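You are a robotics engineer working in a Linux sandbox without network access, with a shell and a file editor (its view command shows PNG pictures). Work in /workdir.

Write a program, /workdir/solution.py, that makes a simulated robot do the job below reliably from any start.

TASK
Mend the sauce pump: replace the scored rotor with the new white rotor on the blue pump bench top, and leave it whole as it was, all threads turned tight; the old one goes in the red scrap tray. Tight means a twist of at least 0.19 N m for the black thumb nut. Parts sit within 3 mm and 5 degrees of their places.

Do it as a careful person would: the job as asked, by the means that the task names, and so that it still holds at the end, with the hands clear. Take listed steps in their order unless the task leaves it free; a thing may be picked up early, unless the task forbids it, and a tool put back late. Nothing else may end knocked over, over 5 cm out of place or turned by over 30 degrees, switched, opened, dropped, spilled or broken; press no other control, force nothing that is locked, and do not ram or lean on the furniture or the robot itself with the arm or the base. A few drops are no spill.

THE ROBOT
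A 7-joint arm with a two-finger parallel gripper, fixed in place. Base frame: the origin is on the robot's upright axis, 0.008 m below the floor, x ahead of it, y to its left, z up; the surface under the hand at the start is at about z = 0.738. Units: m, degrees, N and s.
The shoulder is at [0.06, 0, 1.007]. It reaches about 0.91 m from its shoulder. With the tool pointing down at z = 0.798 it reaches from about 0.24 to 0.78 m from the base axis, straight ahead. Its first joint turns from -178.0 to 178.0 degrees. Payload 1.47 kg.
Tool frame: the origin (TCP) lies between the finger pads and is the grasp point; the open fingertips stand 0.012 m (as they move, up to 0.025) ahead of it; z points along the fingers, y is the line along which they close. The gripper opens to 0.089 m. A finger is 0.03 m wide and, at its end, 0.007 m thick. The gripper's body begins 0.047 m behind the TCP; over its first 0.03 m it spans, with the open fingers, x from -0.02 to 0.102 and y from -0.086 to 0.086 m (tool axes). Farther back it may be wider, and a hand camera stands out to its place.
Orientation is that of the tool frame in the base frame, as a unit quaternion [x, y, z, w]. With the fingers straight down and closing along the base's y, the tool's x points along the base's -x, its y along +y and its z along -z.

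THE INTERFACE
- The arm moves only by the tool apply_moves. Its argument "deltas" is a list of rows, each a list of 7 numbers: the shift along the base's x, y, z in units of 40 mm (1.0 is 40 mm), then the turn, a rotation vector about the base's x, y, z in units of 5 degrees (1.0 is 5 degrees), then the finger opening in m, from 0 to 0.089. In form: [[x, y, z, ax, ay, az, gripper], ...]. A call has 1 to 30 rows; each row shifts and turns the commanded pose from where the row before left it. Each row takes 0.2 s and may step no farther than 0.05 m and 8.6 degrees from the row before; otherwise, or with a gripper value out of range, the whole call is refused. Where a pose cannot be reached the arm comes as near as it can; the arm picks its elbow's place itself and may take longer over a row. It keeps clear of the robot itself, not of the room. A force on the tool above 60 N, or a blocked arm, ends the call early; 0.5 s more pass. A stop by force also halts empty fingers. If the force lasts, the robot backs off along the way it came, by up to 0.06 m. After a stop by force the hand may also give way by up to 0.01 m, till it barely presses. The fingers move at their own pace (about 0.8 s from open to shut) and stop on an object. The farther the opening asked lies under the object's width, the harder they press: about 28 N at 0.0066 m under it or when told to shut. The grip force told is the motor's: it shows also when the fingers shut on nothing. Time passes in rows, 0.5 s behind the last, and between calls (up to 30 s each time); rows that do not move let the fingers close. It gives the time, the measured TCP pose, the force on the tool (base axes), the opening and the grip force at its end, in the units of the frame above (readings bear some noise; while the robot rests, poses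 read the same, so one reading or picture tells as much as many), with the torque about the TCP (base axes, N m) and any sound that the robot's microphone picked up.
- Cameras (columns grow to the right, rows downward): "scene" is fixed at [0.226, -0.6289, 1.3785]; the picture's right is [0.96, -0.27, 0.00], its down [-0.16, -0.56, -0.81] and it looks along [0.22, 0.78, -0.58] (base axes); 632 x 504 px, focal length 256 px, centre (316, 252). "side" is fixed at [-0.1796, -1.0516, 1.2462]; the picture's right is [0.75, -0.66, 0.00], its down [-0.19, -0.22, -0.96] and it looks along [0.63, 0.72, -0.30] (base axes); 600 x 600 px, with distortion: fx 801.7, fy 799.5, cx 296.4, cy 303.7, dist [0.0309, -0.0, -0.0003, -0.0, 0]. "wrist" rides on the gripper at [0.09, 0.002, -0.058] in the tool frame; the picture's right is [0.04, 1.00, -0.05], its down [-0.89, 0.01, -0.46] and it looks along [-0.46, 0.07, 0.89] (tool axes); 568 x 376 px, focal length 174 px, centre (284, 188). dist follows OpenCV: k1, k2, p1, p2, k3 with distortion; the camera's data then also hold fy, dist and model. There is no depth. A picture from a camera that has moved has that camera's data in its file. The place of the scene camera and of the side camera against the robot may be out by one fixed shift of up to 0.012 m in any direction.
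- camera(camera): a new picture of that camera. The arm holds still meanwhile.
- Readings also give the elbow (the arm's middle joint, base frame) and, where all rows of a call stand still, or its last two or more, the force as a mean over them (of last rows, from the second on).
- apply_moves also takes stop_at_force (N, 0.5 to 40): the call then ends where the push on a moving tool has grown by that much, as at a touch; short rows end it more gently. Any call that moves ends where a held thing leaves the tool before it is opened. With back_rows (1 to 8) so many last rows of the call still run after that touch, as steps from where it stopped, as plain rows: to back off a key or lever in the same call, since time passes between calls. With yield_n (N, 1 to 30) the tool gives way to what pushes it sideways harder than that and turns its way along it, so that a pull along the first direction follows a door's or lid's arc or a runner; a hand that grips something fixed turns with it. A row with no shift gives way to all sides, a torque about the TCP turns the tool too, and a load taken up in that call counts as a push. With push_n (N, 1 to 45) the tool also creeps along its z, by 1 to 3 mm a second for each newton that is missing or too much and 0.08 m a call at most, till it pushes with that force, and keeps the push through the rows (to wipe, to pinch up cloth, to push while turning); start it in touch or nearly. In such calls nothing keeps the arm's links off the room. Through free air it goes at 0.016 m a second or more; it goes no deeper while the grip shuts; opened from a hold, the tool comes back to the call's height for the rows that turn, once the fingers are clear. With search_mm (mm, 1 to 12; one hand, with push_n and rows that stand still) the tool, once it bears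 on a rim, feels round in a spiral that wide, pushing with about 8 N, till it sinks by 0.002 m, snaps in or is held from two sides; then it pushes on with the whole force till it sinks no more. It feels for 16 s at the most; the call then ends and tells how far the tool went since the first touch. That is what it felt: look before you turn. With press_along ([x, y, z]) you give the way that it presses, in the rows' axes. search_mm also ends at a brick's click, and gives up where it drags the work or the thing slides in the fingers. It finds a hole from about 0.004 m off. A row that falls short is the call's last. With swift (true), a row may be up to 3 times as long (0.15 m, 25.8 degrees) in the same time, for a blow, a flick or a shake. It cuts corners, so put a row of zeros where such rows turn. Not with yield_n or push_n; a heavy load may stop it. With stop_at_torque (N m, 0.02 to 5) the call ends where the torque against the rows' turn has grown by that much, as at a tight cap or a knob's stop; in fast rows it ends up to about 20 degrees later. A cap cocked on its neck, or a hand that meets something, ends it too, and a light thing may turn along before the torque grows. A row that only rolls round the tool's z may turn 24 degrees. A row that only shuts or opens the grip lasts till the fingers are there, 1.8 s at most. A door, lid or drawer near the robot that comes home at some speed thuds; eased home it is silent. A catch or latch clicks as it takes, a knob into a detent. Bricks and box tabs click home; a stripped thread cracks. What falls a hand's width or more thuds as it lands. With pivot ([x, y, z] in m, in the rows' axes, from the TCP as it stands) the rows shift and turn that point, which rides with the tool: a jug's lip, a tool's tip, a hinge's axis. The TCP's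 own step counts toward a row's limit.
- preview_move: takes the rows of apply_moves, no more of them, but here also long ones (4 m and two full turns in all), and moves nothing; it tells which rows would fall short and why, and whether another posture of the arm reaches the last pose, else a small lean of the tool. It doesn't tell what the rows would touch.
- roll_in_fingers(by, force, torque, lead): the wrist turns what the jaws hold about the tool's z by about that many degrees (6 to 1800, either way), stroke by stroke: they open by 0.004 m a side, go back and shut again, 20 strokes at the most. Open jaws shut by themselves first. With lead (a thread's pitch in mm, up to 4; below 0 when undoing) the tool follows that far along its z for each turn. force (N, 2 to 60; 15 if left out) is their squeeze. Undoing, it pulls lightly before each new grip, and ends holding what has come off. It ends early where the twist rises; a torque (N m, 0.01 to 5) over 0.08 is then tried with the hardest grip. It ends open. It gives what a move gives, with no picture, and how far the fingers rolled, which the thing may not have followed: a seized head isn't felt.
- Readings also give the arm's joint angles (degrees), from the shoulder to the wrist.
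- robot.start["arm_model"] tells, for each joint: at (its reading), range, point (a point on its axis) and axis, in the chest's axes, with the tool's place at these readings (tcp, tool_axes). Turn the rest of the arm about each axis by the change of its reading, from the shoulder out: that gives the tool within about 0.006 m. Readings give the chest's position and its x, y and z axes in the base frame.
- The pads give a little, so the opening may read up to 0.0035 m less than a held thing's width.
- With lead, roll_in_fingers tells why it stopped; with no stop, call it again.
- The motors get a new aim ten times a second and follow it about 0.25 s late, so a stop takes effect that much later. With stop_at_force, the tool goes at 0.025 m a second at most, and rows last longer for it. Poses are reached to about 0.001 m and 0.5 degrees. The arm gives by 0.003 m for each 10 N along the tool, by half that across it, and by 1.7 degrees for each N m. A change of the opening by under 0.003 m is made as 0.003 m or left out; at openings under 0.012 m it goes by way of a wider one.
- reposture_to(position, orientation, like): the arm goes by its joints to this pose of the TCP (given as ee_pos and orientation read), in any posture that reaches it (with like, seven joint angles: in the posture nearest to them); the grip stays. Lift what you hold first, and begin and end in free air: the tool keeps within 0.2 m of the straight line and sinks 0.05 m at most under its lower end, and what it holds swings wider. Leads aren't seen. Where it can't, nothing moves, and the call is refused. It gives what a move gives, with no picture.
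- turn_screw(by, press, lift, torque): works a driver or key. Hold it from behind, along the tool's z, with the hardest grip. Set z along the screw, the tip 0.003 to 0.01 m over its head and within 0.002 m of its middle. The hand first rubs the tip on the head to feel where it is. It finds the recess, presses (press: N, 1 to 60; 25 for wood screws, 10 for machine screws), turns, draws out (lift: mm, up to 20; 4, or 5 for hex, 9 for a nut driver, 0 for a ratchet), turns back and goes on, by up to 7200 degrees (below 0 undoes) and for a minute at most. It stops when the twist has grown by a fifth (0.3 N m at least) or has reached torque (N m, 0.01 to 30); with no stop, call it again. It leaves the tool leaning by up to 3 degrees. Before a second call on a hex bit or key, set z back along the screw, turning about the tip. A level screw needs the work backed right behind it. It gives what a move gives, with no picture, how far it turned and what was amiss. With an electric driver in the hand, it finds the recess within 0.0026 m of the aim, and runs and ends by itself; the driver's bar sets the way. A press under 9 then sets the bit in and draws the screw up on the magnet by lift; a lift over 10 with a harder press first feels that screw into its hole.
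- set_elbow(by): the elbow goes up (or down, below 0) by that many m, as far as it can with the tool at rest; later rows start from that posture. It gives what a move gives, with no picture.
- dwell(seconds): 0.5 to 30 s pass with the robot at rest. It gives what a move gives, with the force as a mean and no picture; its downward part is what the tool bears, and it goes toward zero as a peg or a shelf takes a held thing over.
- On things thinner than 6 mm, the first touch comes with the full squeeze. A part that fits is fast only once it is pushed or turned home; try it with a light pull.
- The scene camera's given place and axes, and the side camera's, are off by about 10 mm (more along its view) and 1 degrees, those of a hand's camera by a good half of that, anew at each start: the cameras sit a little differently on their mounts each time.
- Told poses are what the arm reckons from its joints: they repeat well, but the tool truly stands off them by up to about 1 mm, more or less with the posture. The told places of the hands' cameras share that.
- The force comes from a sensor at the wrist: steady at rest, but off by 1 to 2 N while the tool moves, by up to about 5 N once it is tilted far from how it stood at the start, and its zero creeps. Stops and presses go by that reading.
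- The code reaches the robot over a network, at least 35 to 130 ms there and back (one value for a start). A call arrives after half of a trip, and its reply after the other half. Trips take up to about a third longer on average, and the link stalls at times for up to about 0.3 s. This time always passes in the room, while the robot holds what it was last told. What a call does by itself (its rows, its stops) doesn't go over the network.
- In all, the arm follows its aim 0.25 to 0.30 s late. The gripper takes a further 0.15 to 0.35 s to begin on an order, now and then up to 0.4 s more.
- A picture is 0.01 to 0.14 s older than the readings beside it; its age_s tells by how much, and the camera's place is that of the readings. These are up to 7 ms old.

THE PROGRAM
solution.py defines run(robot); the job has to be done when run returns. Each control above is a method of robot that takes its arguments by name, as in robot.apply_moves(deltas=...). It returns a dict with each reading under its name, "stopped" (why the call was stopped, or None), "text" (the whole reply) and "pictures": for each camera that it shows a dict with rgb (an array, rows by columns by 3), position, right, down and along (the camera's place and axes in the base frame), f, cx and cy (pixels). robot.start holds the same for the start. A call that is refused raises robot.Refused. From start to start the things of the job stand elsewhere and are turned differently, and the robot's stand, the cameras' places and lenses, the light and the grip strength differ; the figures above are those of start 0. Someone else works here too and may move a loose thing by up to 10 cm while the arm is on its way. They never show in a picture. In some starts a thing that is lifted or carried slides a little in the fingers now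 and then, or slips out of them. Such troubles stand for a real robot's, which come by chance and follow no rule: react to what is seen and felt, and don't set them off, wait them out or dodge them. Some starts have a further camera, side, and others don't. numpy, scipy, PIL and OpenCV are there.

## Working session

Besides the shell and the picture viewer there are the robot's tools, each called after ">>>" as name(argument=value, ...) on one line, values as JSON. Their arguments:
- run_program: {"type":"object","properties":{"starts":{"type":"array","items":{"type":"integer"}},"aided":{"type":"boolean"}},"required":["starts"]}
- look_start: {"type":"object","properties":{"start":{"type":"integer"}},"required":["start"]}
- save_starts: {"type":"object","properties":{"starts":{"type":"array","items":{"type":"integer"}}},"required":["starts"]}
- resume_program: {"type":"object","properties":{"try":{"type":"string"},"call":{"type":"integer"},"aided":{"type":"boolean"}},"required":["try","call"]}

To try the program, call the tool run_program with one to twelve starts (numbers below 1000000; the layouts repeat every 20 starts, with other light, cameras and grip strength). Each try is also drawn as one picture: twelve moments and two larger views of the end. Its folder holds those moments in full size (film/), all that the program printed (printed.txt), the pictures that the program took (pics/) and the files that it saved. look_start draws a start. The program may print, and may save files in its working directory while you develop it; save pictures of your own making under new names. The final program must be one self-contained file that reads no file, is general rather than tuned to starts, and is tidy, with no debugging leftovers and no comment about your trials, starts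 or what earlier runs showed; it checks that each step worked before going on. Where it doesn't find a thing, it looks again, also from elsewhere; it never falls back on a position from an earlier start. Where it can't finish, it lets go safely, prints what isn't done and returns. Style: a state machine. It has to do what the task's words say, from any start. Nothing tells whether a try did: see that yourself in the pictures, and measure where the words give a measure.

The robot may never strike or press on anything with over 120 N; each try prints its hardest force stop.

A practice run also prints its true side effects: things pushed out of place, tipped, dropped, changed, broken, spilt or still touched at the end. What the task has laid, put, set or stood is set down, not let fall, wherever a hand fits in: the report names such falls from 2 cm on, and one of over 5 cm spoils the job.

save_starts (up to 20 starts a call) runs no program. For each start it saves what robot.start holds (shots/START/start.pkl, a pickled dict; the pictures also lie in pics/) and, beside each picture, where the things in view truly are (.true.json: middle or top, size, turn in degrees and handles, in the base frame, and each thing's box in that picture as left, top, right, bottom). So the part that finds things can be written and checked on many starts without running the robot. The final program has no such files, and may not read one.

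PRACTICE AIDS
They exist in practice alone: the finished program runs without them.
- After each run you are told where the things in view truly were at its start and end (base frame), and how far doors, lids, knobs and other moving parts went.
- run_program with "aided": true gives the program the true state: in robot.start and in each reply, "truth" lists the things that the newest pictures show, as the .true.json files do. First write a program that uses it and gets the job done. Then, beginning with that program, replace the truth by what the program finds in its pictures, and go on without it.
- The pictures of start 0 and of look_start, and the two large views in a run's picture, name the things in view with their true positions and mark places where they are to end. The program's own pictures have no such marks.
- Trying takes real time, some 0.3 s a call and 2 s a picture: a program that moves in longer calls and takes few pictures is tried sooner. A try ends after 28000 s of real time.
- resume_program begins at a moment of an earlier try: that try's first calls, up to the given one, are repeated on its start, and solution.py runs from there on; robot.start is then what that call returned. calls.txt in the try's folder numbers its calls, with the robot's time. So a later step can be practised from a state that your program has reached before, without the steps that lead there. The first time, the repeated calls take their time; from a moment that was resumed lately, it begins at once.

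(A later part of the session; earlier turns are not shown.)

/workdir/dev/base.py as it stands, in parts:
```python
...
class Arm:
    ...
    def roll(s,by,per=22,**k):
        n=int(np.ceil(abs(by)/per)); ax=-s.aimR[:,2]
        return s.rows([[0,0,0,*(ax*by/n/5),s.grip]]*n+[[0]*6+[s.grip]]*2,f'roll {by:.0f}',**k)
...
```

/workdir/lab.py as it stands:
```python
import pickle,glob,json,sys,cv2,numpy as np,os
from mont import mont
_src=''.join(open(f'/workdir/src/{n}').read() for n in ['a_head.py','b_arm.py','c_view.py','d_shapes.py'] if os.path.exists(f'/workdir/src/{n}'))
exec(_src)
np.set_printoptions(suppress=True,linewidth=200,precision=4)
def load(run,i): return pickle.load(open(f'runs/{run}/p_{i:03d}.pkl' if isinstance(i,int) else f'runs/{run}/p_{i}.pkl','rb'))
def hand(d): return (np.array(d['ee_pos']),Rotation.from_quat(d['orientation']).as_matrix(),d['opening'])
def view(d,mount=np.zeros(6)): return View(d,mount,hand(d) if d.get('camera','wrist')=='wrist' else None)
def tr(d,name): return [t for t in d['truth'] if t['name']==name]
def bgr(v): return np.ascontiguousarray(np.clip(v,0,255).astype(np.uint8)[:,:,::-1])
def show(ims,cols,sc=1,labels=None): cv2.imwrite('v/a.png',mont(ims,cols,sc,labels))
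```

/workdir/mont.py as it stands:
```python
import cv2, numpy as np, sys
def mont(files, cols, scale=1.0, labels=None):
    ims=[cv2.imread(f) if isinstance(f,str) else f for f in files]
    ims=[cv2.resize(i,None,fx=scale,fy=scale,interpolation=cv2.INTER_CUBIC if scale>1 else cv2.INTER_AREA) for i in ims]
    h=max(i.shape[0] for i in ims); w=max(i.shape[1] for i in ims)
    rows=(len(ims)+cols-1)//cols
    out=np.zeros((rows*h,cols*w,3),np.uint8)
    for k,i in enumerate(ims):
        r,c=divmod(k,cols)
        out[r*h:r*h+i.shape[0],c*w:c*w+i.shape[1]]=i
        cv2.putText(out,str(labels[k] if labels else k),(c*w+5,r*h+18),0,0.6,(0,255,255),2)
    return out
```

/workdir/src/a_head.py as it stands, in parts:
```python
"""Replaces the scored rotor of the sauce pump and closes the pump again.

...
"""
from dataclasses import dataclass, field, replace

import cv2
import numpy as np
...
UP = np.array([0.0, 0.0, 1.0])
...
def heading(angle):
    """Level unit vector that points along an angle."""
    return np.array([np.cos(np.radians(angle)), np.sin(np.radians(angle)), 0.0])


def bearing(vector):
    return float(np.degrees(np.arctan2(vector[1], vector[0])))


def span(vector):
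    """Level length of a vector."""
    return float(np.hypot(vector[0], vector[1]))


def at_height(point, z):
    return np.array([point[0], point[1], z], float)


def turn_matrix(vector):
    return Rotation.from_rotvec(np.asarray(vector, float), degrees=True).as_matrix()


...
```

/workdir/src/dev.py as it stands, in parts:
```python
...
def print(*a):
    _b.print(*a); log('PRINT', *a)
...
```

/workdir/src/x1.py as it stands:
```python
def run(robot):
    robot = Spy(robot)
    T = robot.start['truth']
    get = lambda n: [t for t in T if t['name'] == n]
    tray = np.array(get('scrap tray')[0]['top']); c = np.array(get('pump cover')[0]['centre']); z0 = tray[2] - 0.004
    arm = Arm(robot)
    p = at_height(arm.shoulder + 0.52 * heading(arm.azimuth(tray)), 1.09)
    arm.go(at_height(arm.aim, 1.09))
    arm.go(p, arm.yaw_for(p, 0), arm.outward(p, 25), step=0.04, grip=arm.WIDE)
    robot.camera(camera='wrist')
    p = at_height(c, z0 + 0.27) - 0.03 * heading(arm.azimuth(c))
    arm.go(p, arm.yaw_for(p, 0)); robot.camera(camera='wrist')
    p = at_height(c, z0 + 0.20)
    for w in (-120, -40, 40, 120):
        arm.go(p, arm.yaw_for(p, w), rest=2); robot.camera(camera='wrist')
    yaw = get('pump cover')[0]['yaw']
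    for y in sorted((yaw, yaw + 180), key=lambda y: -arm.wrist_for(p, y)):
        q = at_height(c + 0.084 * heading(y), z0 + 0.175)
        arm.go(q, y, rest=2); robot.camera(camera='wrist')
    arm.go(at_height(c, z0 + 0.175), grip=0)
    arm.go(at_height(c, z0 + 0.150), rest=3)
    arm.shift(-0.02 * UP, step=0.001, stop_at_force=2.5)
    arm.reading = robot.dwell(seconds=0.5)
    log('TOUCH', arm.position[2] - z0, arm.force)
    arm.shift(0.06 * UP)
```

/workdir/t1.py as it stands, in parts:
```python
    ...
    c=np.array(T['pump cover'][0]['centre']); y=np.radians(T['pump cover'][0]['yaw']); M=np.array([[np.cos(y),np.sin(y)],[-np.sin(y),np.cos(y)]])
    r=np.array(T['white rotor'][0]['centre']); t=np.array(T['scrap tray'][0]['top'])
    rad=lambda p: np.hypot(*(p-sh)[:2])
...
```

View /workdir/v/a.png

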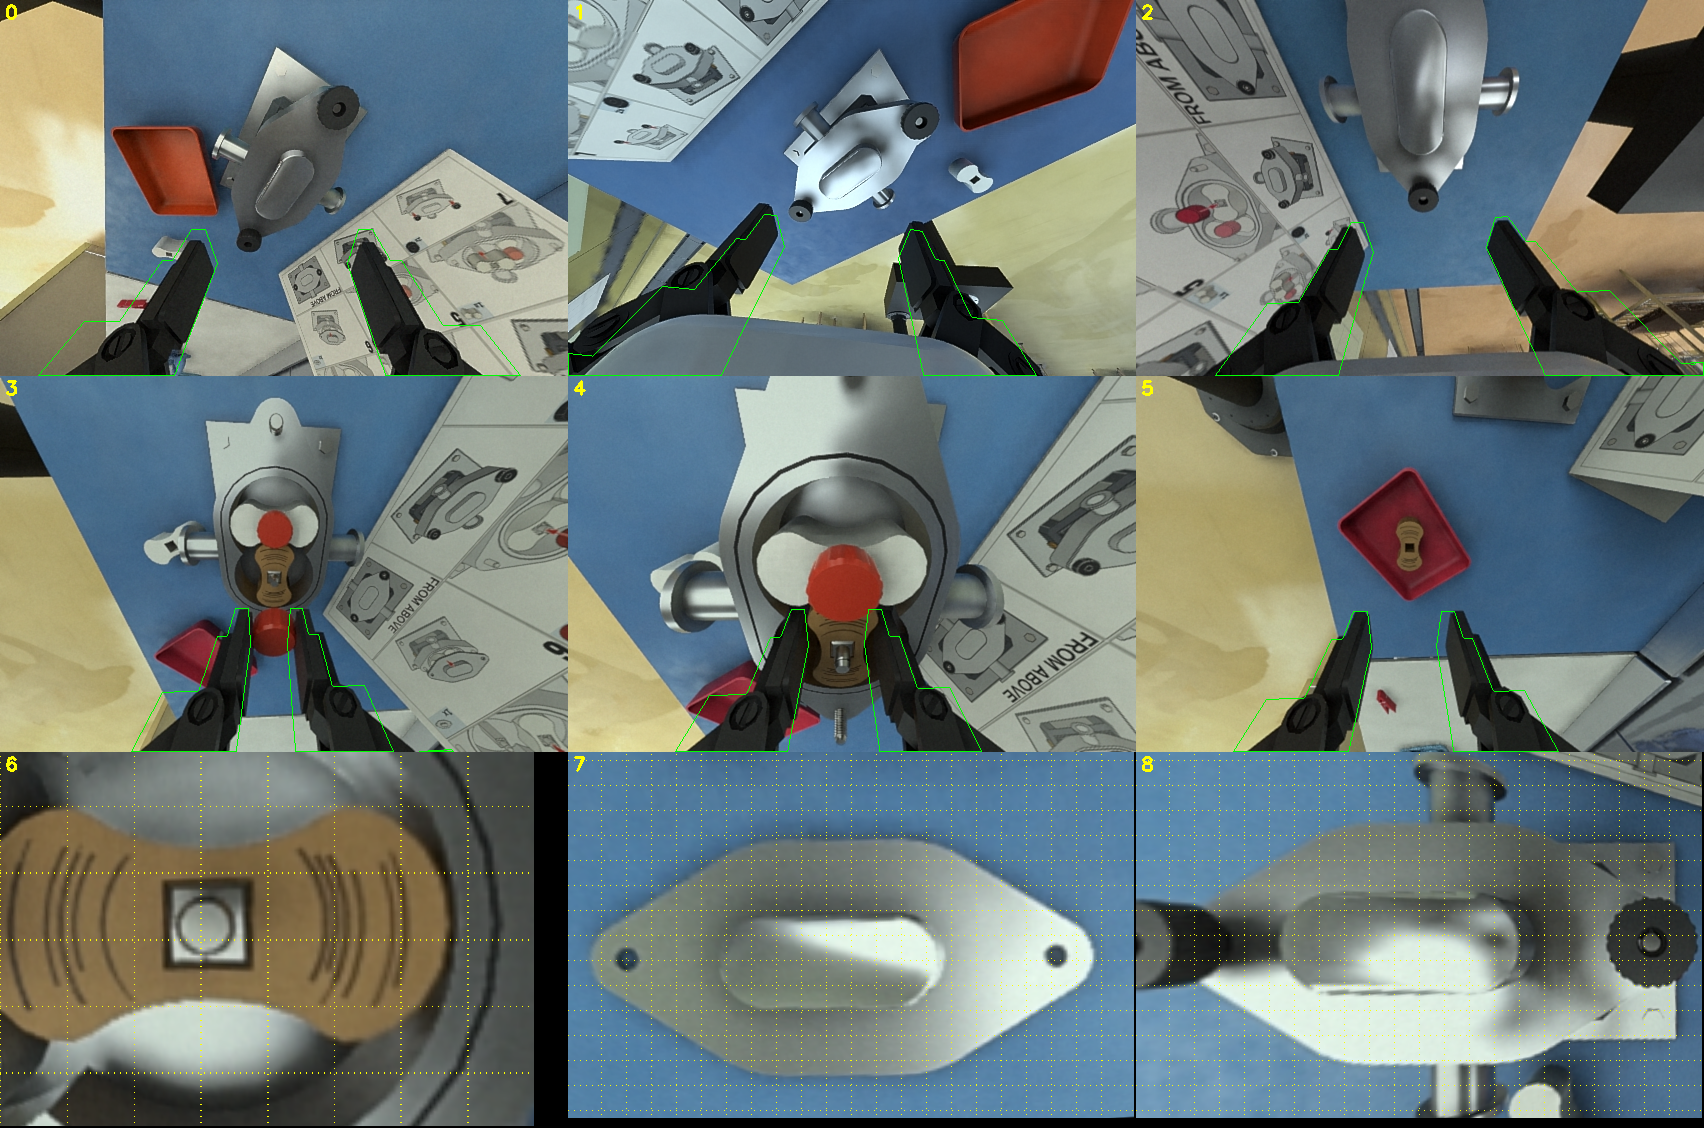

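```bash
cd /workdir && python - <<'EOF'
s=open('src/c_view.py').read()
s=s.replace('''    boxes = [((-0.040, -0.062, -0.200), (0.040, 0.062, -0.072)),
             ((0.040, -0.030, -0.140), (0.120, 0.030, -0.045))]''','''    boxes = [((0.040, -0.030, -0.140), (0.120, 0.030, -0.045)),
             ((-0.040, -0.062, -0.200), (0.040, 0.062, -0.075)),
             ((-0.025, -0.050, -0.075), (0.030, 0.050, -0.046))]''')
s=s.replace('''        body, _, *fingers = hand_boxes(opening)
        for box in [body] + fingers:''','''        for box in hand_boxes(opening)[2:]:''')
s=s.replace("The fingers, knuckles, body and camera as boxes","The camera, body, fingers and knuckles as boxes")
open('src/c_view.py','w').write(s)
EOF
cat > src/d_shapes.py <<'EOF'
def is_blue(rgb):
    return (rgb[..., 2] > 1.45 * rgb[..., 0] + 4) & (rgb[..., 1] > rgb[..., 0])


def is_red(rgb):
    return (rgb[..., 0] > 1.85 * rgb[..., 1] + 5) & (rgb[..., 0] > 1.5 * rgb[..., 2] + 5)


def is_brown(rgb):
    return (rgb[..., 0] > 1.45 * rgb[..., 2] + 4) & ~is_red(rgb)


def is_grey(rgb):
    return ~(is_blue(rgb) | is_red(rgb) | is_brown(rgb))


def is_dark(rgb):
    return (rgb.max(-1) < 135) & (rgb.max(-1) < 1.6 * rgb.min(-1) + 10)


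def is_white(rgb):
    return is_grey(rgb) & (rgb.max(-1) > 80)


# ---------------------------------------------------------------- the parts as the camera sees them

def ring(corners, count):
    """Evenly spaced points and outward normals of a closed, anticlockwise outline."""
    closed = np.vstack([corners, corners[:1]])
    run = np.concatenate([[0], np.cumsum(np.linalg.norm(np.diff(closed, axis=0), axis=1))])

    def along(distance):
        return np.column_stack([np.interp(distance % run[-1], run, closed[:, axis]) for axis in (0, 1)])

    marks = (np.arange(count) + 0.5) * run[-1] / count
    tangents = along(marks + 0.0005) - along(marks - 0.0005)
    tangents /= np.linalg.norm(tangents, axis=1, keepdims=True)
    return np.pad(along(marks), ((0, 0), (0, 1))), np.column_stack([tangents[:, 1], -tangents[:, 0], 0 * marks])


def hull_of_circles(*circles):
    """Outline of a band drawn tight round circles given as (x, y, radius)."""
    x, y, radius = np.array(circles, float).T
    normals = np.array([heading(angle)[:2] for angle in np.arange(0.5, 360, 1.0)])
    outer = np.argmax(normals @ np.array([x, y]) + radius, axis=1)
    return np.column_stack([x[outer], y[outer]]) + normals * radius[outer, None]


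def circle(radius, x=0.0):
    return hull_of_circles((x, 0, radius))


def rounded_box(length, width, radius):
    return hull_of_circles(*[(x * (length / 2 - radius), y * (width / 2 - radius), radius)
                             for x in (-1, 1) for y in (-1, 1)])


def two_lobes():
    lobe = [np.array([0.017, 0]) + 0.0165 * heading(angle)[:2] for angle in np.linspace(-115, 115, 47)]
    waist = [np.array([x, 0.0113 + 36 * x * x]) for x in np.linspace(0.009, -0.009, 10)]
    half = np.array(lobe + waist)
    return np.vstack([half, -half])


class Shape:
    """An upright part: the edges that show against their surroundings, and spots of its own colour.

    A rim is (outline, points on it, colour mix that is higher inside, depth of the edge seen where
    the wall faces away from the camera, depth where it faces the camera). Depths count from the top.
    """

    def __init__(self, name, height, symmetry, colour, spots, rims):
        self.name, self.height, self.symmetry, self.colour = name, height, symmetry, colour
        self.spots = np.array(spots, float)
        rings = [ring(outline, count) for outline, count, *_ in rims]
        self.points, self.normals = (np.vstack(part) for part in zip(*rings))
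        counts = [rim[1] for rim in rims]
        self.tones, self.far, self.near = (np.repeat([rim[k] for rim in rims], counts, axis=0) for k in (2, 3, 4))
        self.radius = np.linalg.norm(self.points, axis=1).max()

    def outline(self, eye, keep=slice(None)):
        """The edge points that show from an eye; both are in the part's own frame."""
        points = self.points[keep]
        facing = ((eye[..., None, :] - points) * self.normals[keep]).sum(-1) > 0
        return points - np.where(facing, self.near[keep], self.far[keep])[..., None] * UP


DARKER, REDDER, LESS_BLUE, BLUER = (0, -0.35, -0.65), (0.7, -0.5, -0.2), (0.8, 0, -0.55), (-0.8, 0, 0.55)
AROUND = [heading(angle) for angle in range(0, 360, 45)]
LOBE_SPOTS = [(x, y, 0) for x in (-0.024, -0.016, 0.016, 0.024) for y in (-0.007, 0.007)]
SQUARE_BORE = (rounded_box(0.0122, 0.0122, 0.0003), 16, DARKER, 0, 0)

NUT = Shape("thumb nut", 0.018, 0, is_dark, 0.009 * np.array(AROUND),
            [(circle(0.0146), 40, DARKER, 0, 0.013), (circle(0.0043), 16, DARKER, 0, 0)])
CAP = Shape("red cap", 0.014, 0, is_red, 0.007 * np.array(AROUND),
            [(circle(0.0127), 40, REDDER, 0.0003, 0.0137)])
ROTOR = Shape("white rotor", 0.030, 180, is_white, LOBE_SPOTS,
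              [(two_lobes(), 64, LESS_BLUE, 0, 0.030), SQUARE_BORE])
SCORED = Shape("scored rotor", 0.030, 180, is_brown, LOBE_SPOTS,
               [(two_lobes(), 64, (0.7, 0, -0.7), 0, 0.030), SQUARE_BORE])
COVER = Shape("cover", 0.020, 180, is_grey, [(x, y, -0.014) for x in (-0.06, 0.06) for y in (-0.012, 0.012)],
              [(hull_of_circles((-0.084, 0, 0.014), (-0.023, 0, 0.046), (0.023, 0, 0.046), (0.084, 0, 0.014)),
                96, LESS_BLUE, 0.015, 0.015)])
TRAY = Shape("scrap tray", 0.030, 180, is_red, [(x, y, -0.02) for x in (-0.04, 0, 0.04) for y in (-0.025, 0.025)],
             [(rounded_box(0.150, 0.115, 0.012), 64, REDDER, 0, 0.015)])


@dataclass
class Pose:
    """Where a part is: the middle of its top, its axes, and how well its edges matched the picture."""
    top: np.ndarray
    axes: np.ndarray = field(default_factory=lambda: np.eye(3))
    match: float = 0.0

    @property
    def yaw(self):
        return bearing(self.axes[:, 0])

    def carry(self, points):
        return self.top + points @ self.axes.T

    def moved(self, step):
        """Shifted along its own axes by step[:3] mm and turned about them by step[3:] degrees."""
        return Pose(self.top + self.axes @ step[:3] / 1000, self.axes @ turn_matrix(step[3:]))


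def upright(top, yaw=0.0):
    return Pose(np.array(top, float), turn_matrix(yaw * UP))


class Edges:
    """The picture's edges next to a part's outline, each found along the outline's normal."""

    def __init__(self, view, shape, pose, reach):
        self.view = view
        points = shape.outline((view.place - pose.top) @ pose.axes)
        pixels = view.project(pose.carry(points))
        tangents = view.project(pose.carry(points + 0.0005 * np.cross(UP, shape.normals))) - pixels
        normals = np.column_stack([-tangents[:, 1], tangents[:, 0]])
        normals /= np.linalg.norm(normals, axis=1, keepdims=True) + 1e-9
        along = np.column_stack([normals[:, 1], -normals[:, 0]])
        offsets = np.arange(-reach - 2, reach + 2.01, 0.5)
        lines = pixels[:, None] + offsets[:, None] * normals[:, None]
        colours = sum(view.sample(view.rgb, lines + side * along[:, None]) for side in (-0.8, 0, 0.8)) / 3
        drop = -2 * ndimage.gaussian_filter1d((colours * shape.tones[:, None]).sum(-1), 1.5, order=1)
        peaks = (drop > np.roll(drop, 1, 1)) & (drop >= np.roll(drop, -1, 1)) & (np.abs(offsets) <= reach)
        liking = np.where(peaks, np.sqrt(np.maximum(drop, 0)) * np.exp(-0.5 * (offsets / reach) ** 2), 0)
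        best = np.clip(liking.argmax(1), 1, len(offsets) - 2)
        before, peak, after = (drop[np.arange(len(best)), best + k] for k in (-1, 0, 1))
        offset = offsets[best] + 0.25 * (before - after) / np.minimum(before - 2 * peak + after, -1e-6)
        self.shown = view.sample(view.clear, pixels[None])[0] > 0.99
        found = self.shown & (liking.max(1) > 0) & (peak > 2.0)
        self.points, self.normals = points[found], normals[found]
        self.pixels = pixels[found] + offset[found, None] * self.normals
        self.weights = np.sqrt(np.minimum(peak[found] / 10, 1))

    def misses(self, pose):
        return ((self.view.project(pose.carry(self.points)) - self.pixels) * self.normals).sum(1)

    def match(self, pose):
        """The share of the outline that lies on an edge; at least half of it has to be in view."""
        hits = np.abs(self.misses(pose)) < 0.9
        return float((hits * self.weights).sum() / max(self.shown.sum(), len(self.shown) / 2))


def settle(residuals, leeway, start=None):
    """Robust least squares; the leeway tells how far each unknown may stray from zero."""
    leeway = np.asarray(leeway, float)
    free = leeway > 0

    def spread(values):
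        full = np.zeros(len(leeway))
        full[free] = values
        return full

    def cost(values):
        misses = residuals(spread(values))
        return np.concatenate([np.sign(misses) * np.sqrt(np.log1p((misses / 0.5) ** 2)), values / leeway[free]])

    first = np.zeros(free.sum()) if start is None else start[free]
    return spread(least_squares(cost, first, x_scale=np.minimum(leeway[free], 1), max_nfev=25).x)


def fit(view, shape, pose, reaches=(4, 2.5, 1.5), leeway=None):
    """Moves a part until its outline lies on the picture's edges; by default it stays level."""
    leeway = (10, 10, 0, 0, 0, 15 if shape.symmetry else 0) if leeway is None else leeway
    step = np.zeros(6)
    for reach in reaches:
        edges = Edges(view, shape, pose.moved(step), reach)
        step = settle(lambda trial: edges.misses(pose.moved(trial)) * edges.weights, leeway, step)
    pose = pose.moved(step)
    return replace(pose, match=Edges(view, shape, pose, 2.5).match(pose))


def scan(view, shape, centre, reach, count=4):
    """The likeliest poses of an upright part whose top lies at the centre's height, within a reach."""
    step = max(0.0025, shape.radius / 12, reach / 130)
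    grid = level_grid(centre, reach, step)
    colours, shown = view.colours(grid)
    likely = ndimage.uniform_filter((shape.colour(colours) & shown) * 1.0, int(shape.radius / step) | 1) > 0.4
    likely &= ndimage.minimum_filter(shape.colour(colours) * 1, int(2.6 * shape.radius / step) | 1) == 0
    likely &= np.linalg.norm(grid - centre, axis=-1) <= reach
    tops = grid[likely][:30000]
    if not len(tops):
        return []
    keep = slice(None, None, max(1, len(shape.points) // 20))
    yaws = np.arange(0, shape.symmetry or 1, 12)
    scores = []
    for yaw in yaws:
        axes = turn_matrix(yaw * UP)
        points = tops[:, None] + shape.outline((view.place - tops) @ axes, keep) @ axes.T
        across = 1.2 * step * shape.normals[keep] @ axes.T
        (inner, inner_shown), (outer, outer_shown) = view.colours(points - across), view.colours(points + across)
        contrast = ((inner - outer) * shape.tones[keep]).sum(-1) / (0.3 * (inner + outer).mean(-1) + 5)
        scores.append((np.clip(contrast, -1, 1) * inner_shown * outer_shown).mean(-1))
    best_yaws, scores = yaws[np.argmax(scores, 0)], np.max(scores, 0)
    poses = []
    while len(poses) < count and scores.max() > 0.1:
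        best = scores.argmax()
        poses.append(replace(upright(tops[best], best_yaws[best]), match=scores[best]))
        scores[np.linalg.norm(tops - tops[best], axis=1) < shape.radius] = 0
    return poses


def coloured(view, shape, pose):
    colours, shown = view.colours(pose.carry(shape.spots)[None])
    return (shape.colour(colours) & shown).sum() >= max(0.7 * shown.sum(), 3)


def find(view, shape, centre, reach, least=0.6, count=4):
    """All well-matching poses of a part near a place, the best first."""
    poses = [fit(view, shape, pose) for pose in scan(view, shape, centre, reach, count)]
    return sorted((pose for pose in poses if pose.match >= least and coloured(view, shape, pose)),
                  key=lambda pose: -pose.match)


def calibrate(views, nuts):
    """Finds the camera's mount and the two nuts from views of them taken with the hand rolled round.

    The camera's height on the hand cannot be told from these views; it is held as given.
    """
    sightings = [(view, index, pose) for view in views for index, nut in enumerate(nuts)
                 for pose in find(view, NUT, nut.top, 0.018, least=0.35, count=2)[:1]]
    if min(sum(index == k for _, index, _ in sightings) for k in (0, 1)) < 3:
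        return None
    level = np.linalg.svd((UP @ views[0].told_axes)[None])[2][1:]

    def unpack(values):
        mount = np.concatenate([values[:2] @ level / 1000, values[2:5]])
        for view in views:
            view.remount(mount)
        return mount, [nut.moved(np.pad(values[5 + 3 * k:8 + 3 * k], (0, 3))) for k, nut in enumerate(nuts)]

    def residuals(values):
        poses = unpack(values)[1]
        apart = (span(poses[0].top - poses[1].top) - 2 * 0.084) / 0.0003
        return np.concatenate([edges.misses(poses[index]) * edges.weights for index, edges in found] + [[apart] * 4])

    leeway = [8, 8, 1.5, 1.5, 1.5] + [20] * 6
    targets = [view.project(pose.top) for view, _, pose in sightings]

    def rough(values):
        poses = unpack(values)[1]
        return np.concatenate([view.project(poses[index].top) - target
                               for (view, index, _), target in zip(sightings, targets)] + [values / leeway / 2])

    values = least_squares(rough, np.zeros(len(leeway)), loss="soft_l1").x
    for reach in (3, 2, 1.5):
        poses = unpack(values)[1]
        found = [(index, Edges(view, NUT, poses[index], reach)) for view in views for index in (0, 1)]
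        values = settle(residuals, leeway, values)
    mount, poses = unpack(values)
    return mount, [replace(pose, match=np.median([edges.match(pose) for index, edges in found if index == k]))
                   for k, pose in enumerate(poses)]


EOF
cat >> lab.py <<'EOF'
def draw(v,shape,pose,im=None,sc=1,col=(0,255,0)):
    px=v.project(pose.carry(shape.outline((v.place-pose.top)@pose.axes)))
    for p in px: cv2.circle(im,tuple(int(round(q)) for q in (p+.5)*sc-.5),1,col,-1)
    return im
def crop(v,shape,pose,size=200,r=None):
    px=v.project(pose.carry(shape.outline((v.place-pose.top)@pose.axes))); c=(px.min(0)+px.max(0))/2; r=r or np.abs(px-c).max()*1.35
    s=size/2/r; M=np.array([[s,0,size/2-s*c[0]],[0,s,size/2-s*c[1]]])
    im=cv2.warpAffine(bgr(255*(v.rgb/255)**.75),M,(size,size),flags=cv2.INTER_CUBIC)
    for p in px: cv2.circle(im,tuple(int(round(q)) for q in M@[*p,1]),1,(0,255,0),-1)
    return im
def runs(pre): return sorted(os.path.basename(r) for p in pre.split(',') for r in glob.glob(f'runs/{p}_start*'))
EOF
cat > t3.py <<'EOF'
from lab import *
import time
ims=[];M={}
for r in runs('015,016'):
    if not os.path.exists(f'runs/{r}/p_008.pkl'): continue
    ds=[load(r,i) for i in range(1,9)]
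    T=[np.array(t['centre'])+[0,0,.009] for t in tr(ds[2],'black thumb nut')]
    t0=time.time()
    vs=[view(d) for d in ds[1:6]]
    g=[upright(at_height(t,0.732+.12)+[.003,-.002,0]) for t in T]
    res=calibrate(vs,g)
    if res is None: print(r,'fail'); continue
    m,ps=res; M[r]=m
    chk=[]
    for d in ds[6:8]:
        v=view(d,m); p=min(ps,key=lambda p:span(p.top-d['ee_pos'])); q=fit(v,NUT,p); chk.append(((q.top-p.top)[:2]*1e3).round(2)); ims.append(crop(v,NUT,p,130))
    for v in vs[1:3]:
        for p in ps: ims.append(crop(v,NUT,p,130))
    print(r,'%.1fs'%(time.time()-t0),(m[:3]*1e3).round(1),m[3:].round(2),'err',[((p.top-t)*1e3).round(1).tolist() for p,t in zip(ps,T)],'m',[round(p.match,2) for p in ps],'sep %.1f'%(span(ps[0].top-ps[1].top)*1e3),*chk)
show(ims,12,labels=['']*len(ims))
EOF
python t3.py
```

```text
015_start41 0.6s [ 0.  -2.  -1.2] [ 0.3  -0.01 -0.42] err [[-0.2, 0.3, 2.9], [0.2, -0.0, 2.5]] m [np.float64(0.88), np.float64(0.8)] sep 169.1 [ 0.36 -0.6 ] [-0.2   0.12]
015_start46 0.6s [-1.6 -0.7 -0.5] [ 0.79 -0.14 -0.13] err [[-0.0, 0.3, -1.1], [-0.2, 0.2, -0.5]] m [np.float64(0.77), np.float64(0.71)] sep 168.1 [-0.16  0.19] [ 0.44 -0.1 ]
016_start40 0.5s [ 3.9 -0.1 -0.4] [-0.42  0.4   0.05] err [[0.5, 0.3, -1.8], [-0.1, -2.7, -0.9]] m [np.float64(0.79), np.float64(0.73)] sep 171.2 [-0.64 -1.12] [0.35 1.54]
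016_start42 0.5s [3.1 6.8 4.2] [-0.31 -0.24 -0.39] err [[1.3, 1.0, -3.7], [1.3, -2.1, -3.5]] m [np.float64(0.91), np.float64(0.74)] sep 170.3 [-0.26 -1.61] [0.52 0.99]
016_start43 0.5s [5.5 5.1 3.1] [-0.46 -1.48  0.88] err [[3.5, -0.5, 5.6], [-2.9, -0.3, 6.1]] m [np.float64(0.82), np.float64(0.7)] sep 171.7 [-2.92  1.1 ] [ 3.23 -0.46]
016_start44 0.5s [-2.6  2.6  1.8] [ 0.34 -0.69  0.36] err [[-2.5, 0.6, 4.1], [1.2, -1.5, 3.5]] m [np.float64(0.88), np.float64(0.94)] sep 171.5 [ 1.51 -1.24] [-1.49  0.93]
016_start45 0.5s [ 8.6 -4.4 -1.7] [0.24 0.29 0.2 ] err [[1.5, 0.6, -6.9], [-2.4, -0.9, -7.0]] m [np.float64(0.93), np.float64(0.86)] sep 171.2 [-1.92 -0.08] [1.59 0.25]
016_start47 0.5s [ 1.2 -5.4 -3.2] [-0.41 -0.46  0.88] err [[-1.1, 1.1, -6.1], [1.0, -2.1, -5.8]] m [np.float64(0.8), np.float64(0.73)] sep 171.4 [ 0.78 -1.41] [-0.96  1.25]
016_start48 0.5s [2.7 1.3 0.8] [-0.46  0.36  0.06] err [[0.5, 2.0, 2.4], [0.3, -1.4, 2.3]] m [np.float64(0.85), np.float64(0.84)] sep 171.4 [ 0.18 -1.13] [-0.32  1.16]
016_start49 fail
016_start50 0.5s [ 3.7 -2.7 -1.7] [ 0.48 -0.33  0.06] err [[1.4, -0.0, -1.7], [-1.9, -0.1, -2.0]] m [np.float64(0.75), np.float64(0.76)] sep 170.7 [-1.33 -0.13] [1.54 0.  ]
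016_start51 0.6s [ 7.7 -1.4 -0.3] [0.52 0.37 0.98] err [[0.4, 1.6, -4.6], [0.4, -2.4, -4.4]] m [np.float64(0.89), np.float64(0.79)] sep 171.3 [-0.17 -1.77] [-0.07  1.95]
016_start52 0.4s [3.1 3.6 1.9] [-0.6  -0.39  0.77] err [[-2.2, 1.4, -6.2], [3.1, -0.4, -6.3]] m [np.float64(0.86), np.float64(0.87)] sep 172.4 [ 1.95 -0.75] [-1.66  0.97]
016_start53 0.5s [ 3.4 -0.6 -0.4] [-0.57  0.49 -0.39] err [[-2.1, 1.1, -12.8], [1.2, -0.3, -12.2]] m [np.float64(0.91), np.float64(0.89)] sep 171.0 [ 1.54 -0.52] [-0.92 -0.23]
```

View /workdir/v/a.png

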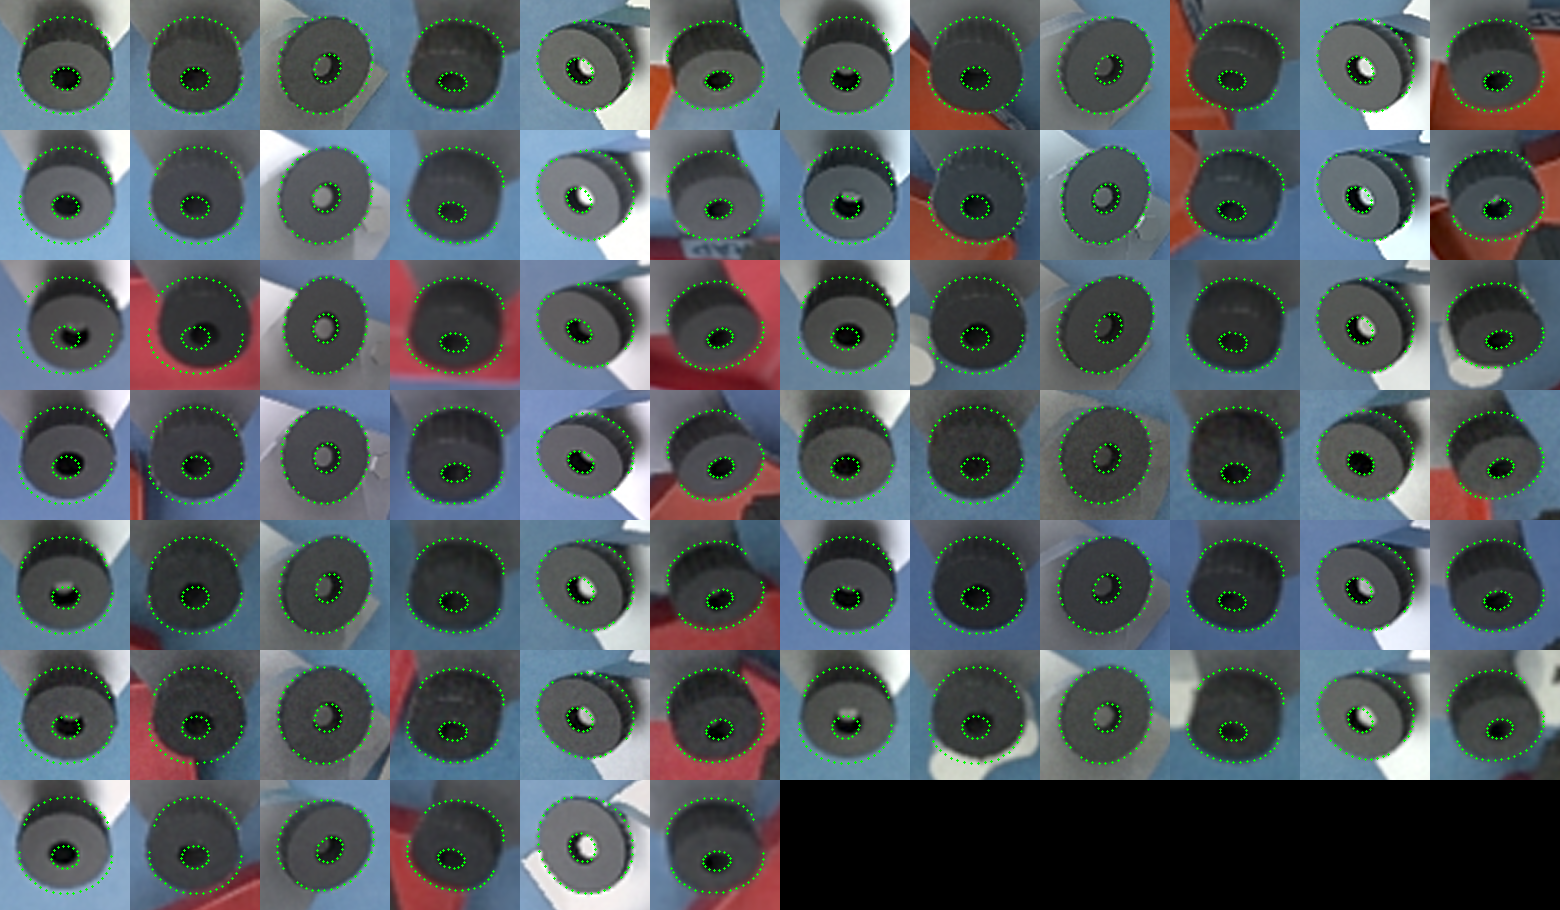

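```bash
cd /workdir && python - <<'EOF'
s=open('src/d_shapes.py').read()
s=s[:s.index('def calibrate')]
s+='''def find_pump(view, centre, reach):
    """The pump as the pair of thumb nuts: the point midway between their tops, and their line."""
    nuts = [fit(view, NUT, pose) for pose in scan(view, NUT, centre, reach, count=25)]
    nuts = [nut for nut in nuts if nut.match > 0.3 and coloured(view, NUT, nut)]
    pumps = []
    for first, second in combinations(nuts, 2):
        scale = 2 * STUD / max(span(second.top - first.top), 1e-6)
        if abs(scale - 1) * (view.place[2] - centre[2]) > 0.03:
            continue
        ends = [fit(view, NUT, upright(view.place + scale * (nut.top - view.place))) for nut in (first, second)]
        pump = upright((ends[0].top + ends[1].top) / 2, bearing(ends[1].top - ends[0].top))
        colours, shown = view.colours(pump.carry(COVER.spots * [0.7, 1, 0.7])[None])
        if (is_grey(colours) & shown).mean() > 0.7:
            pumps.append(replace(pump, match=min(end.match for end in ends)))
    return max((pump for pump in pumps if pump.match > 0.4), key=lambda pump: pump.match, default=None)


def calibrate(views, pump):
    """Finds the camera's mount, the pump and its nuts from views taken with the hand rolled round.

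    The camera's height on the hand cannot be told from these views; it is held as given.
    """
    level = np.linalg.svd((UP @ views[0].told_axes)[None])[2][1:]
    leeway = np.array([8, 8, 1.5, 1.5, 1.5, 20, 20, 20, 10, 2])

    def unpack(values):
        mount = np.concatenate([values[:2] @ level / 1000, values[2:5]])
        for view in views:
            view.remount(mount)
        middle = pump.moved(np.array([*values[5:8], 0, 0, values[8]]))
        return mount, middle, [middle.moved(side * np.array([1000 * STUD, 0, values[9], 0, 0, 0])) for side in (-1, 1)]

    values = np.zeros(len(leeway))
    sightings = [(view, index, view.project(pose.top)) for index, nut in enumerate(unpack(values)[2]) for view in views
                 for pose in find(view, NUT, nut.top, 0.03, least=0.35, count=3)[:1]]
    if min(sum(index == k for _, index, _ in sightings) for k in (0, 1)) < 3:
        return None

    def centre_misses(trial):
        nuts = unpack(trial)[2]
        return np.concatenate([view.project(nuts[index].top) - pixel for view, index, pixel in sightings]
                              + [trial / leeway / 2])

    def edge_misses(trial):
        nuts = unpack(trial)[2]
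        return np.concatenate([edges.misses(nuts[index]) * edges.weights for index, edges in found])

    values = least_squares(centre_misses, values, loss="soft_l1").x
    for reach in (3, 2, 1.5):
        found = [(index, Edges(view, NUT, nut, reach)) for index, nut in enumerate(unpack(values)[2]) for view in views]
        values = settle(edge_misses, leeway, values)
    mount, middle, nuts = unpack(values)
    match = min(np.median([edges.match(nuts[k]) for index, edges in found if index == k]) for k in (0, 1))
    return (mount, middle, nuts) if match > 0.5 else None


'''
s=s.replace('DARKER, REDDER,','STUD = 0.084  # from the middle of the pump to each stud\nDARKER, REDDER,')
open('src/d_shapes.py','w').write(s)
s=open('src/a_head.py').read()
s=s.replace("from dataclasses import dataclass, field, replace\n","from dataclasses import dataclass, field, replace\nfrom itertools import combinations\n")
open('src/a_head.py','w').write(s)
EOF
cat > t3.py <<'EOF'
from lab import *
import time
ims=[];M={}
for r in runs('015,016'):
    if not os.path.exists(f'runs/{r}/p_008.pkl'): continue
    ds=[load(r,i) for i in range(1,9)]
    T=[np.array(t['centre'])+[0,0,.009] for t in tr(ds[2],'black thumb nut')]; C=(T[0]+T[1])/2
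    t0=time.time()
    v=view(ds[0]); p0=find_pump(v,at_height(v.place,0.852),0.5)
    if p0 is None: print(r,'NO PUMP'); continue
    t1=time.time()
    vs=[view(d) for d in ds[1:6]]
    p1=find_pump(vs[0],p0.top,0.13)
    if p1 is None: print(r,'NO PUMP 2'); continue
    res=calibrate(vs,p1)
    if res is None: print(r,'fail'); continue
    m,mid,ps=res
    dz=C[2]-mid.top[2]; m=m.copy(); m[:3]+=dz*UP@vs[0].told_axes
    for p in ps: p.top[2]+=dz
    M[r]=m
    chk=[]
    for d in ds[6:8]:
        v=view(d,m); p=min(ps,key=lambda p:span(p.top-d['ee_pos'])); q=fit(v,NUT,p); chk.append(((q.top-p.top)@hand(d)[1]*1e3)[:2].round(2))
    print(r[9:],'%.1f %.1fs'%(t1-t0,time.time()-t1),((p0.top-C)*1e3).round(0),'%.2f %.2f'%(p0.match,p1.match),(m[:3]*1e3).round(1),m[3:].round(2),'err',[((p.top-min(T,key=lambda t:span(t-p.top)))*1e3).round(1).tolist() for p in ps],*chk)
pickle.dump(M,open('M.pkl','wb'))
EOF
python t3.py
```

```text
41 0.5 1.0s [-3. -2.  4.] 0.68 0.79 [ 0.1 -2.7  1.9] [ 0.5  -0.05 -0.3 ] err [[-0.4, 0.2, -0.2], [0.3, 0.1, 0.2]] [-0.01  0.32] [-0.4   0.17]
46 0.6 1.2s [-4. -2. -1.] 0.84 0.76 [-1.4 -0.2 -1. ] [ 0.81 -0.18 -0.13] err [[0.0, 0.2, -0.3], [-0.1, 0.3, 0.3]] [-0.32  0.25] [-0.13  0.45]
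40 0.4 1.1s [5. 1. 5.] 0.89 0.87 [4.3 1.8 1.1] [-0.09  0.24  0.23] err [[-0.5, -1.0, 0.4], [0.8, -1.3, -0.4]] [-0.21  0.99] [0.09 0.7 ]
42 0.5 1.0s [14.  4.  5.] 0.92 0.76 [2.7 9.7 3.3] [ 0.02 -0.23 -0.34] err [[2.1, 0.1, -0.0], [0.3, -1.4, 0.0]] [-0.18  1.28] [-0.9   1.37]
43 0.6 1.1s [  4.  20. -20.] 0.41 0.64 [ 4.   3.4 11.2] [-0.08 -1.13  0.61] err [[1.8, -1.6, -0.3], [-1.4, 0.9, 0.3]] [-0.96  2.16] [-0.02  2.2 ]
44 0.4 1.0s [ 1. -3.  3.] 0.84 0.86 [-2.5  1.6  8. ] [ 0.69 -0.6   0.22] err [[-0.5, -1.2, -0.3], [-0.8, 0.2, 0.3]] [-0.05  0.87] [-0.04  0.53]
45 0.5 1.0s [6. 2. 4.] 0.91 0.89 [ 9.3  0.2 -5. ] [0.57 0.17 0.32] err [[0.5, -0.5, 0.1], [-1.4, 0.3, -0.1]] [-0.22  1.36] [-0.41  0.98]
47 0.5 1.0s [-3. -2. -6.] 0.81 0.71 [ 0.7 -1.2 -5.2] [-0.12 -0.28  0.57] err [[-0.2, -0.4, -0.1], [-0.2, -0.8, 0.1]] [-0.    0.03] [-0.2   0.05]
48 0.6 0.9s [5. 0. 9.] 0.93 0.86 [3.3 1.1 5.8] [-0.13  0.15  0.23] err [[-0.0, 0.4, -0.0], [0.9, 0.3, 0.0]] [-0.43  0.23] [-0.36  0.08]
49 0.5 0.9s [3. 4. 2.] 0.71 0.89 [ 0.4  4.6 -2.2] [ 0.3   0.2  -0.71] err [[-0.3, 1.0, 0.0], [0.2, 1.2, -0.0]] [-0.33 -0.17] [-0.13 -0.07]
50 0.6 1.0s [-2.  3.  3.] 0.95 0.86 [ 3.6 -0.5 -1. ] [ 0.8  -0.32  0.05] err [[-0.9, 0.9, -0.2], [0.3, -0.8, 0.2]] [-0.65  0.75] [-0.24  1.16]
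016_start51 NO PUMP
52 0.4 0.9s [ 2.  9. -2.] 0.80 0.77 [3.  8.1 0. ] [-0.19 -0.4   0.94] err [[0.8, -0.8, -0.1], [-0.0, 1.7, 0.1]] [0.03 0.99] [-0.75  1.27]
53 0.6 0.9s [ 4.  6. -5.] 0.86 0.88 [ 4.2  6.6 -8.5] [-0.27  0.18  0.05] err [[-0.4, 0.1, 0.4], [-0.4, 0.5, -0.4]] [-0.1   0.17] [-1.05  0.21]
```

```bash
cd /workdir && sed -i 's/for d in ds\[1:6\]/for d in ds[1:8]/' t3.py && python t3.py; cat > t4.py <<'EOF'
from lab import *
ims=[]
for r in ['016_start51','016_start43']:
    d=load(r,1); v=view(d); sc=2
    im=cv2.resize(bgr(v.rgb),None,fx=sc,fy=sc,interpolation=cv2.INTER_CUBIC)
    for p in scan(v,NUT,at_height(v.place,.852),.5,25):
        q=fit(v,NUT,p); print(p.top,round(p.match,2),round(q.match,2),coloured(v,NUT,q)); draw(v,NUT,q,im,sc)
    print([t['centre'] for t in tr(d,'black thumb nut')])
    ims.append(im[100:600,200:1000])
show(ims,2)
EOF
python t4.py
```

```text
41 0.5 1.1s [-3. -2.  4.] 0.68 0.79 [-0.3 -2.9  1.8] [ 0.45  0.08 -0.35] err [[-0.3, 0.2, -0.1], [0.2, -0.0, 0.1]] [-0.01  0.08] [-0.27 -0.04]
46 0.6 1.3s [-4. -2. -1.] 0.84 0.76 [-1.9 -0.3 -1.2] [ 0.78 -0.02 -0.19] err [[-0.2, 0.3, -0.3], [0.1, 0.3, 0.3]] [-0.31  0.  ] [-0.18  0.13]
40 0.4 1.1s [5. 1. 5.] 0.89 0.87 [3.1 1.6 1. ] [-0.14  0.6  -0.22] err [[0.3, -1.0, 0.3], [-0.1, -1.2, -0.3]] [-0.2   0.06] [-0.01 -0.15]
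42 0.5 1.1s [14.  4.  5.] 0.92 0.76 [1.2 9.2 3.2] [-0.11  0.32 -0.86] err [[1.3, -0.5, -0.1], [1.1, -0.7, 0.1]] [-0.13  0.08] [-0.72  0.23]
43 0.6 1.3s [  4.  20. -20.] 0.41 0.64 [ 1.6  3.3 11. ] [-0.07 -0.29 -0.51] err [[0.3, -0.3, -0.3], [0.2, -0.3, 0.3]] [-0.81  0.04] [-0.09  0.02]
44 0.5 1.1s [ 1. -3.  3.] 0.84 0.86 [-3.4  1.6  8. ] [ 0.63 -0.26 -0.14] err [[-0.4, -0.5, -0.3], [-0.9, -0.5, 0.3]] [-0.06  0.09] [-0.06 -0.14]
45 0.6 1.2s [6. 2. 4.] 0.91 0.89 [ 7.6  0.1 -5.1] [ 0.57  0.71 -0.25] err [[-0.2, 0.3, 0.0], [-0.8, -0.3, -0.0]] [-0.15  0.12] [-0.31 -0.12]
47 0.6 1.2s [-3. -2. -6.] 0.81 0.71 [ 0.6 -1.2 -5.2] [-0.14 -0.26  0.56] err [[-0.2, -0.4, -0.1], [-0.2, -0.8, 0.1]] [-0.02 -0.  ] [-0.2   0.01]
48 0.6 1.1s [5. 0. 9.] 0.93 0.86 [3.1 0.8 5.7] [-0.22  0.25  0.14] err [[0.1, 0.4, -0.0], [0.7, 0.3, 0.0]] [-0.34  0.02] [-0.25 -0.1 ]
49 0.6 1.1s [3. 4. 2.] 0.71 0.89 [ 0.6  4.3 -2.2] [ 0.24  0.14 -0.68] err [[-0.3, 1.0, 0.0], [0.2, 1.2, -0.0]] [-0.21 -0.06] [-0.08 -0.  ]
50 0.6 1.2s [-2.  3.  3.] 0.95 0.86 [ 2.2 -0.8 -1. ] [ 0.73  0.12 -0.4 ] err [[-0.3, 0.2, -0.2], [-0.3, -0.3, 0.2]] [-0.58 -0.12] [-0.15  0.11]
016_start51 NO PUMP
52 0.4 1.0s [ 2.  9. -2.] 0.80 0.77 [ 1.4  8.1 -0.1] [-0.19  0.1   0.38] err [[0.8, 0.2, -0.0], [-0.0, 0.8, 0.0]] [-0.05 -0.11] [-0.68  0.11]
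53 0.6 1.1s [ 4.  6. -5.] 0.86 0.88 [ 3.9  6.3 -8.5] [-0.35  0.28 -0.04] err [[-0.3, 0.2, 0.4], [-0.5, 0.4, -0.4]] [-0.07 -0.03] [-0.91  0.02]
[0.4804 0.4534 0.852 ] 1.0 1.0 True
[0.4612 0.138  0.852 ] 0.75 0.3 True
[0.5573 0.2995 0.852 ] 0.64 0.39 True
[0.4535 0.1611 0.852 ] 0.54 0.32 False
[0.2804 0.2034 0.852 ] 0.53 0.32 True
[0.4958 0.438  0.852 ] 0.5 0.3 True
[0.542  0.3072 0.852 ] 0.5 0.43 True
[0.442  0.1726 0.852 ] 0.49 0.33 False
[0.7997 0.288  0.852 ] 0.47 0.41 True
[0.5997 0.3995 0.852 ] 0.46 0.3 True
[0.4266 0.1765 0.852 ] 0.45 0.3 True
[0.7458 0.3111 0.852 ] 0.44 0.36 True
[0.765  0.3188 0.852 ] 0.44 0.48 True
[0.6804 0.6149 0.852 ] 0.44 0.38 True
[0.6497 0.4303 0.852 ] 0.44 0.2 False
[0.4958 0.4534 0.852 ] 0.41 0.31 True
[0.6958 0.3457 0.852 ] 0.4 0.47 True
[0.5073 0.3265 0.852 ] 0.4 0.41 False
[0.7997 0.0534 0.852 ] 0.4 0.22 False
[0.265  0.2072 0.852 ] 0.39 0.21 True
[0.792  0.2726 0.852 ] 0.39 0.34 True
[0.6727 0.3918 0.852 ] 0.39 0.36 True
[0.7381 0.4303 0.852 ] 0.38 0.34 False
[ 0.342  -0.0966  0.852 ] 0.38 0.34 True
[0.5112 0.0034 0.852 ] 0.38 0.5 True
[[0.488, 0.447, 0.84], [0.596, 0.318, 0.84]]
[ 0.4407 -0.4371  0.852 ] 1.0 0.95 True
[ 0.3061 -0.5294  0.852 ] 0.64 0.38 True
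[ 0.1792 -0.2486  0.852 ] 0.57 0.41 True
[ 0.1561 -0.4256  0.852 ] 0.56 0.31 True
[-0.017  -0.2448  0.852 ] 0.54 0.36 True
[ 0.5676 -0.541   0.852 ] 0.49 0.32 False
[ 0.4676 -0.6717  0.852 ] 0.48 0.44 True
[ 0.4215 -0.4448  0.852 ] 0.46 0.35 True
[ 0.4445 -0.7294  0.852 ] 0.44 0.3 True
[ 0.3061 -0.514   0.852 ] 0.44 0.4 True
[ 0.4868 -0.6025  0.852 ] 0.43 0.29 True
[-0.0016 -0.2448  0.852 ] 0.42 0.36 True
[-0.0285 -0.2333  0.852 ] 0.41 0.2 True
[ 0.4676 -0.7333  0.852 ] 0.41 0.3 True
[ 0.5099 -0.5794  0.852 ] 0.4 0.48 True
[ 0.1715 -0.4256  0.852 ] 0.39 0.25 True
[ 0.6061 -0.6333  0.852 ] 0.39 0.35 False
[ 0.6599 -0.714   0.852 ] 0.37 0.37 False
[ 0.4099 -0.5602  0.852 ] 0.37 0.41 False
[ 0.4868 -0.6871  0.852 ] 0.37 0.3 True
[ 0.3792 -0.3525  0.852 ] 0.37 0.33 True
[ 0.1715 -0.8756  0.852 ] 0.36 0.14 False
[ 0.1292 -0.841   0.852 ] 0.36 0.18 False
[ 0.0945 -0.814   0.852 ] 0.36 0.23 False
[ 0.1522 -0.8602  0.852 ] 0.36 0.21 False
[[0.431, -0.433, 0.841], [0.326, -0.564, 0.843]]
```

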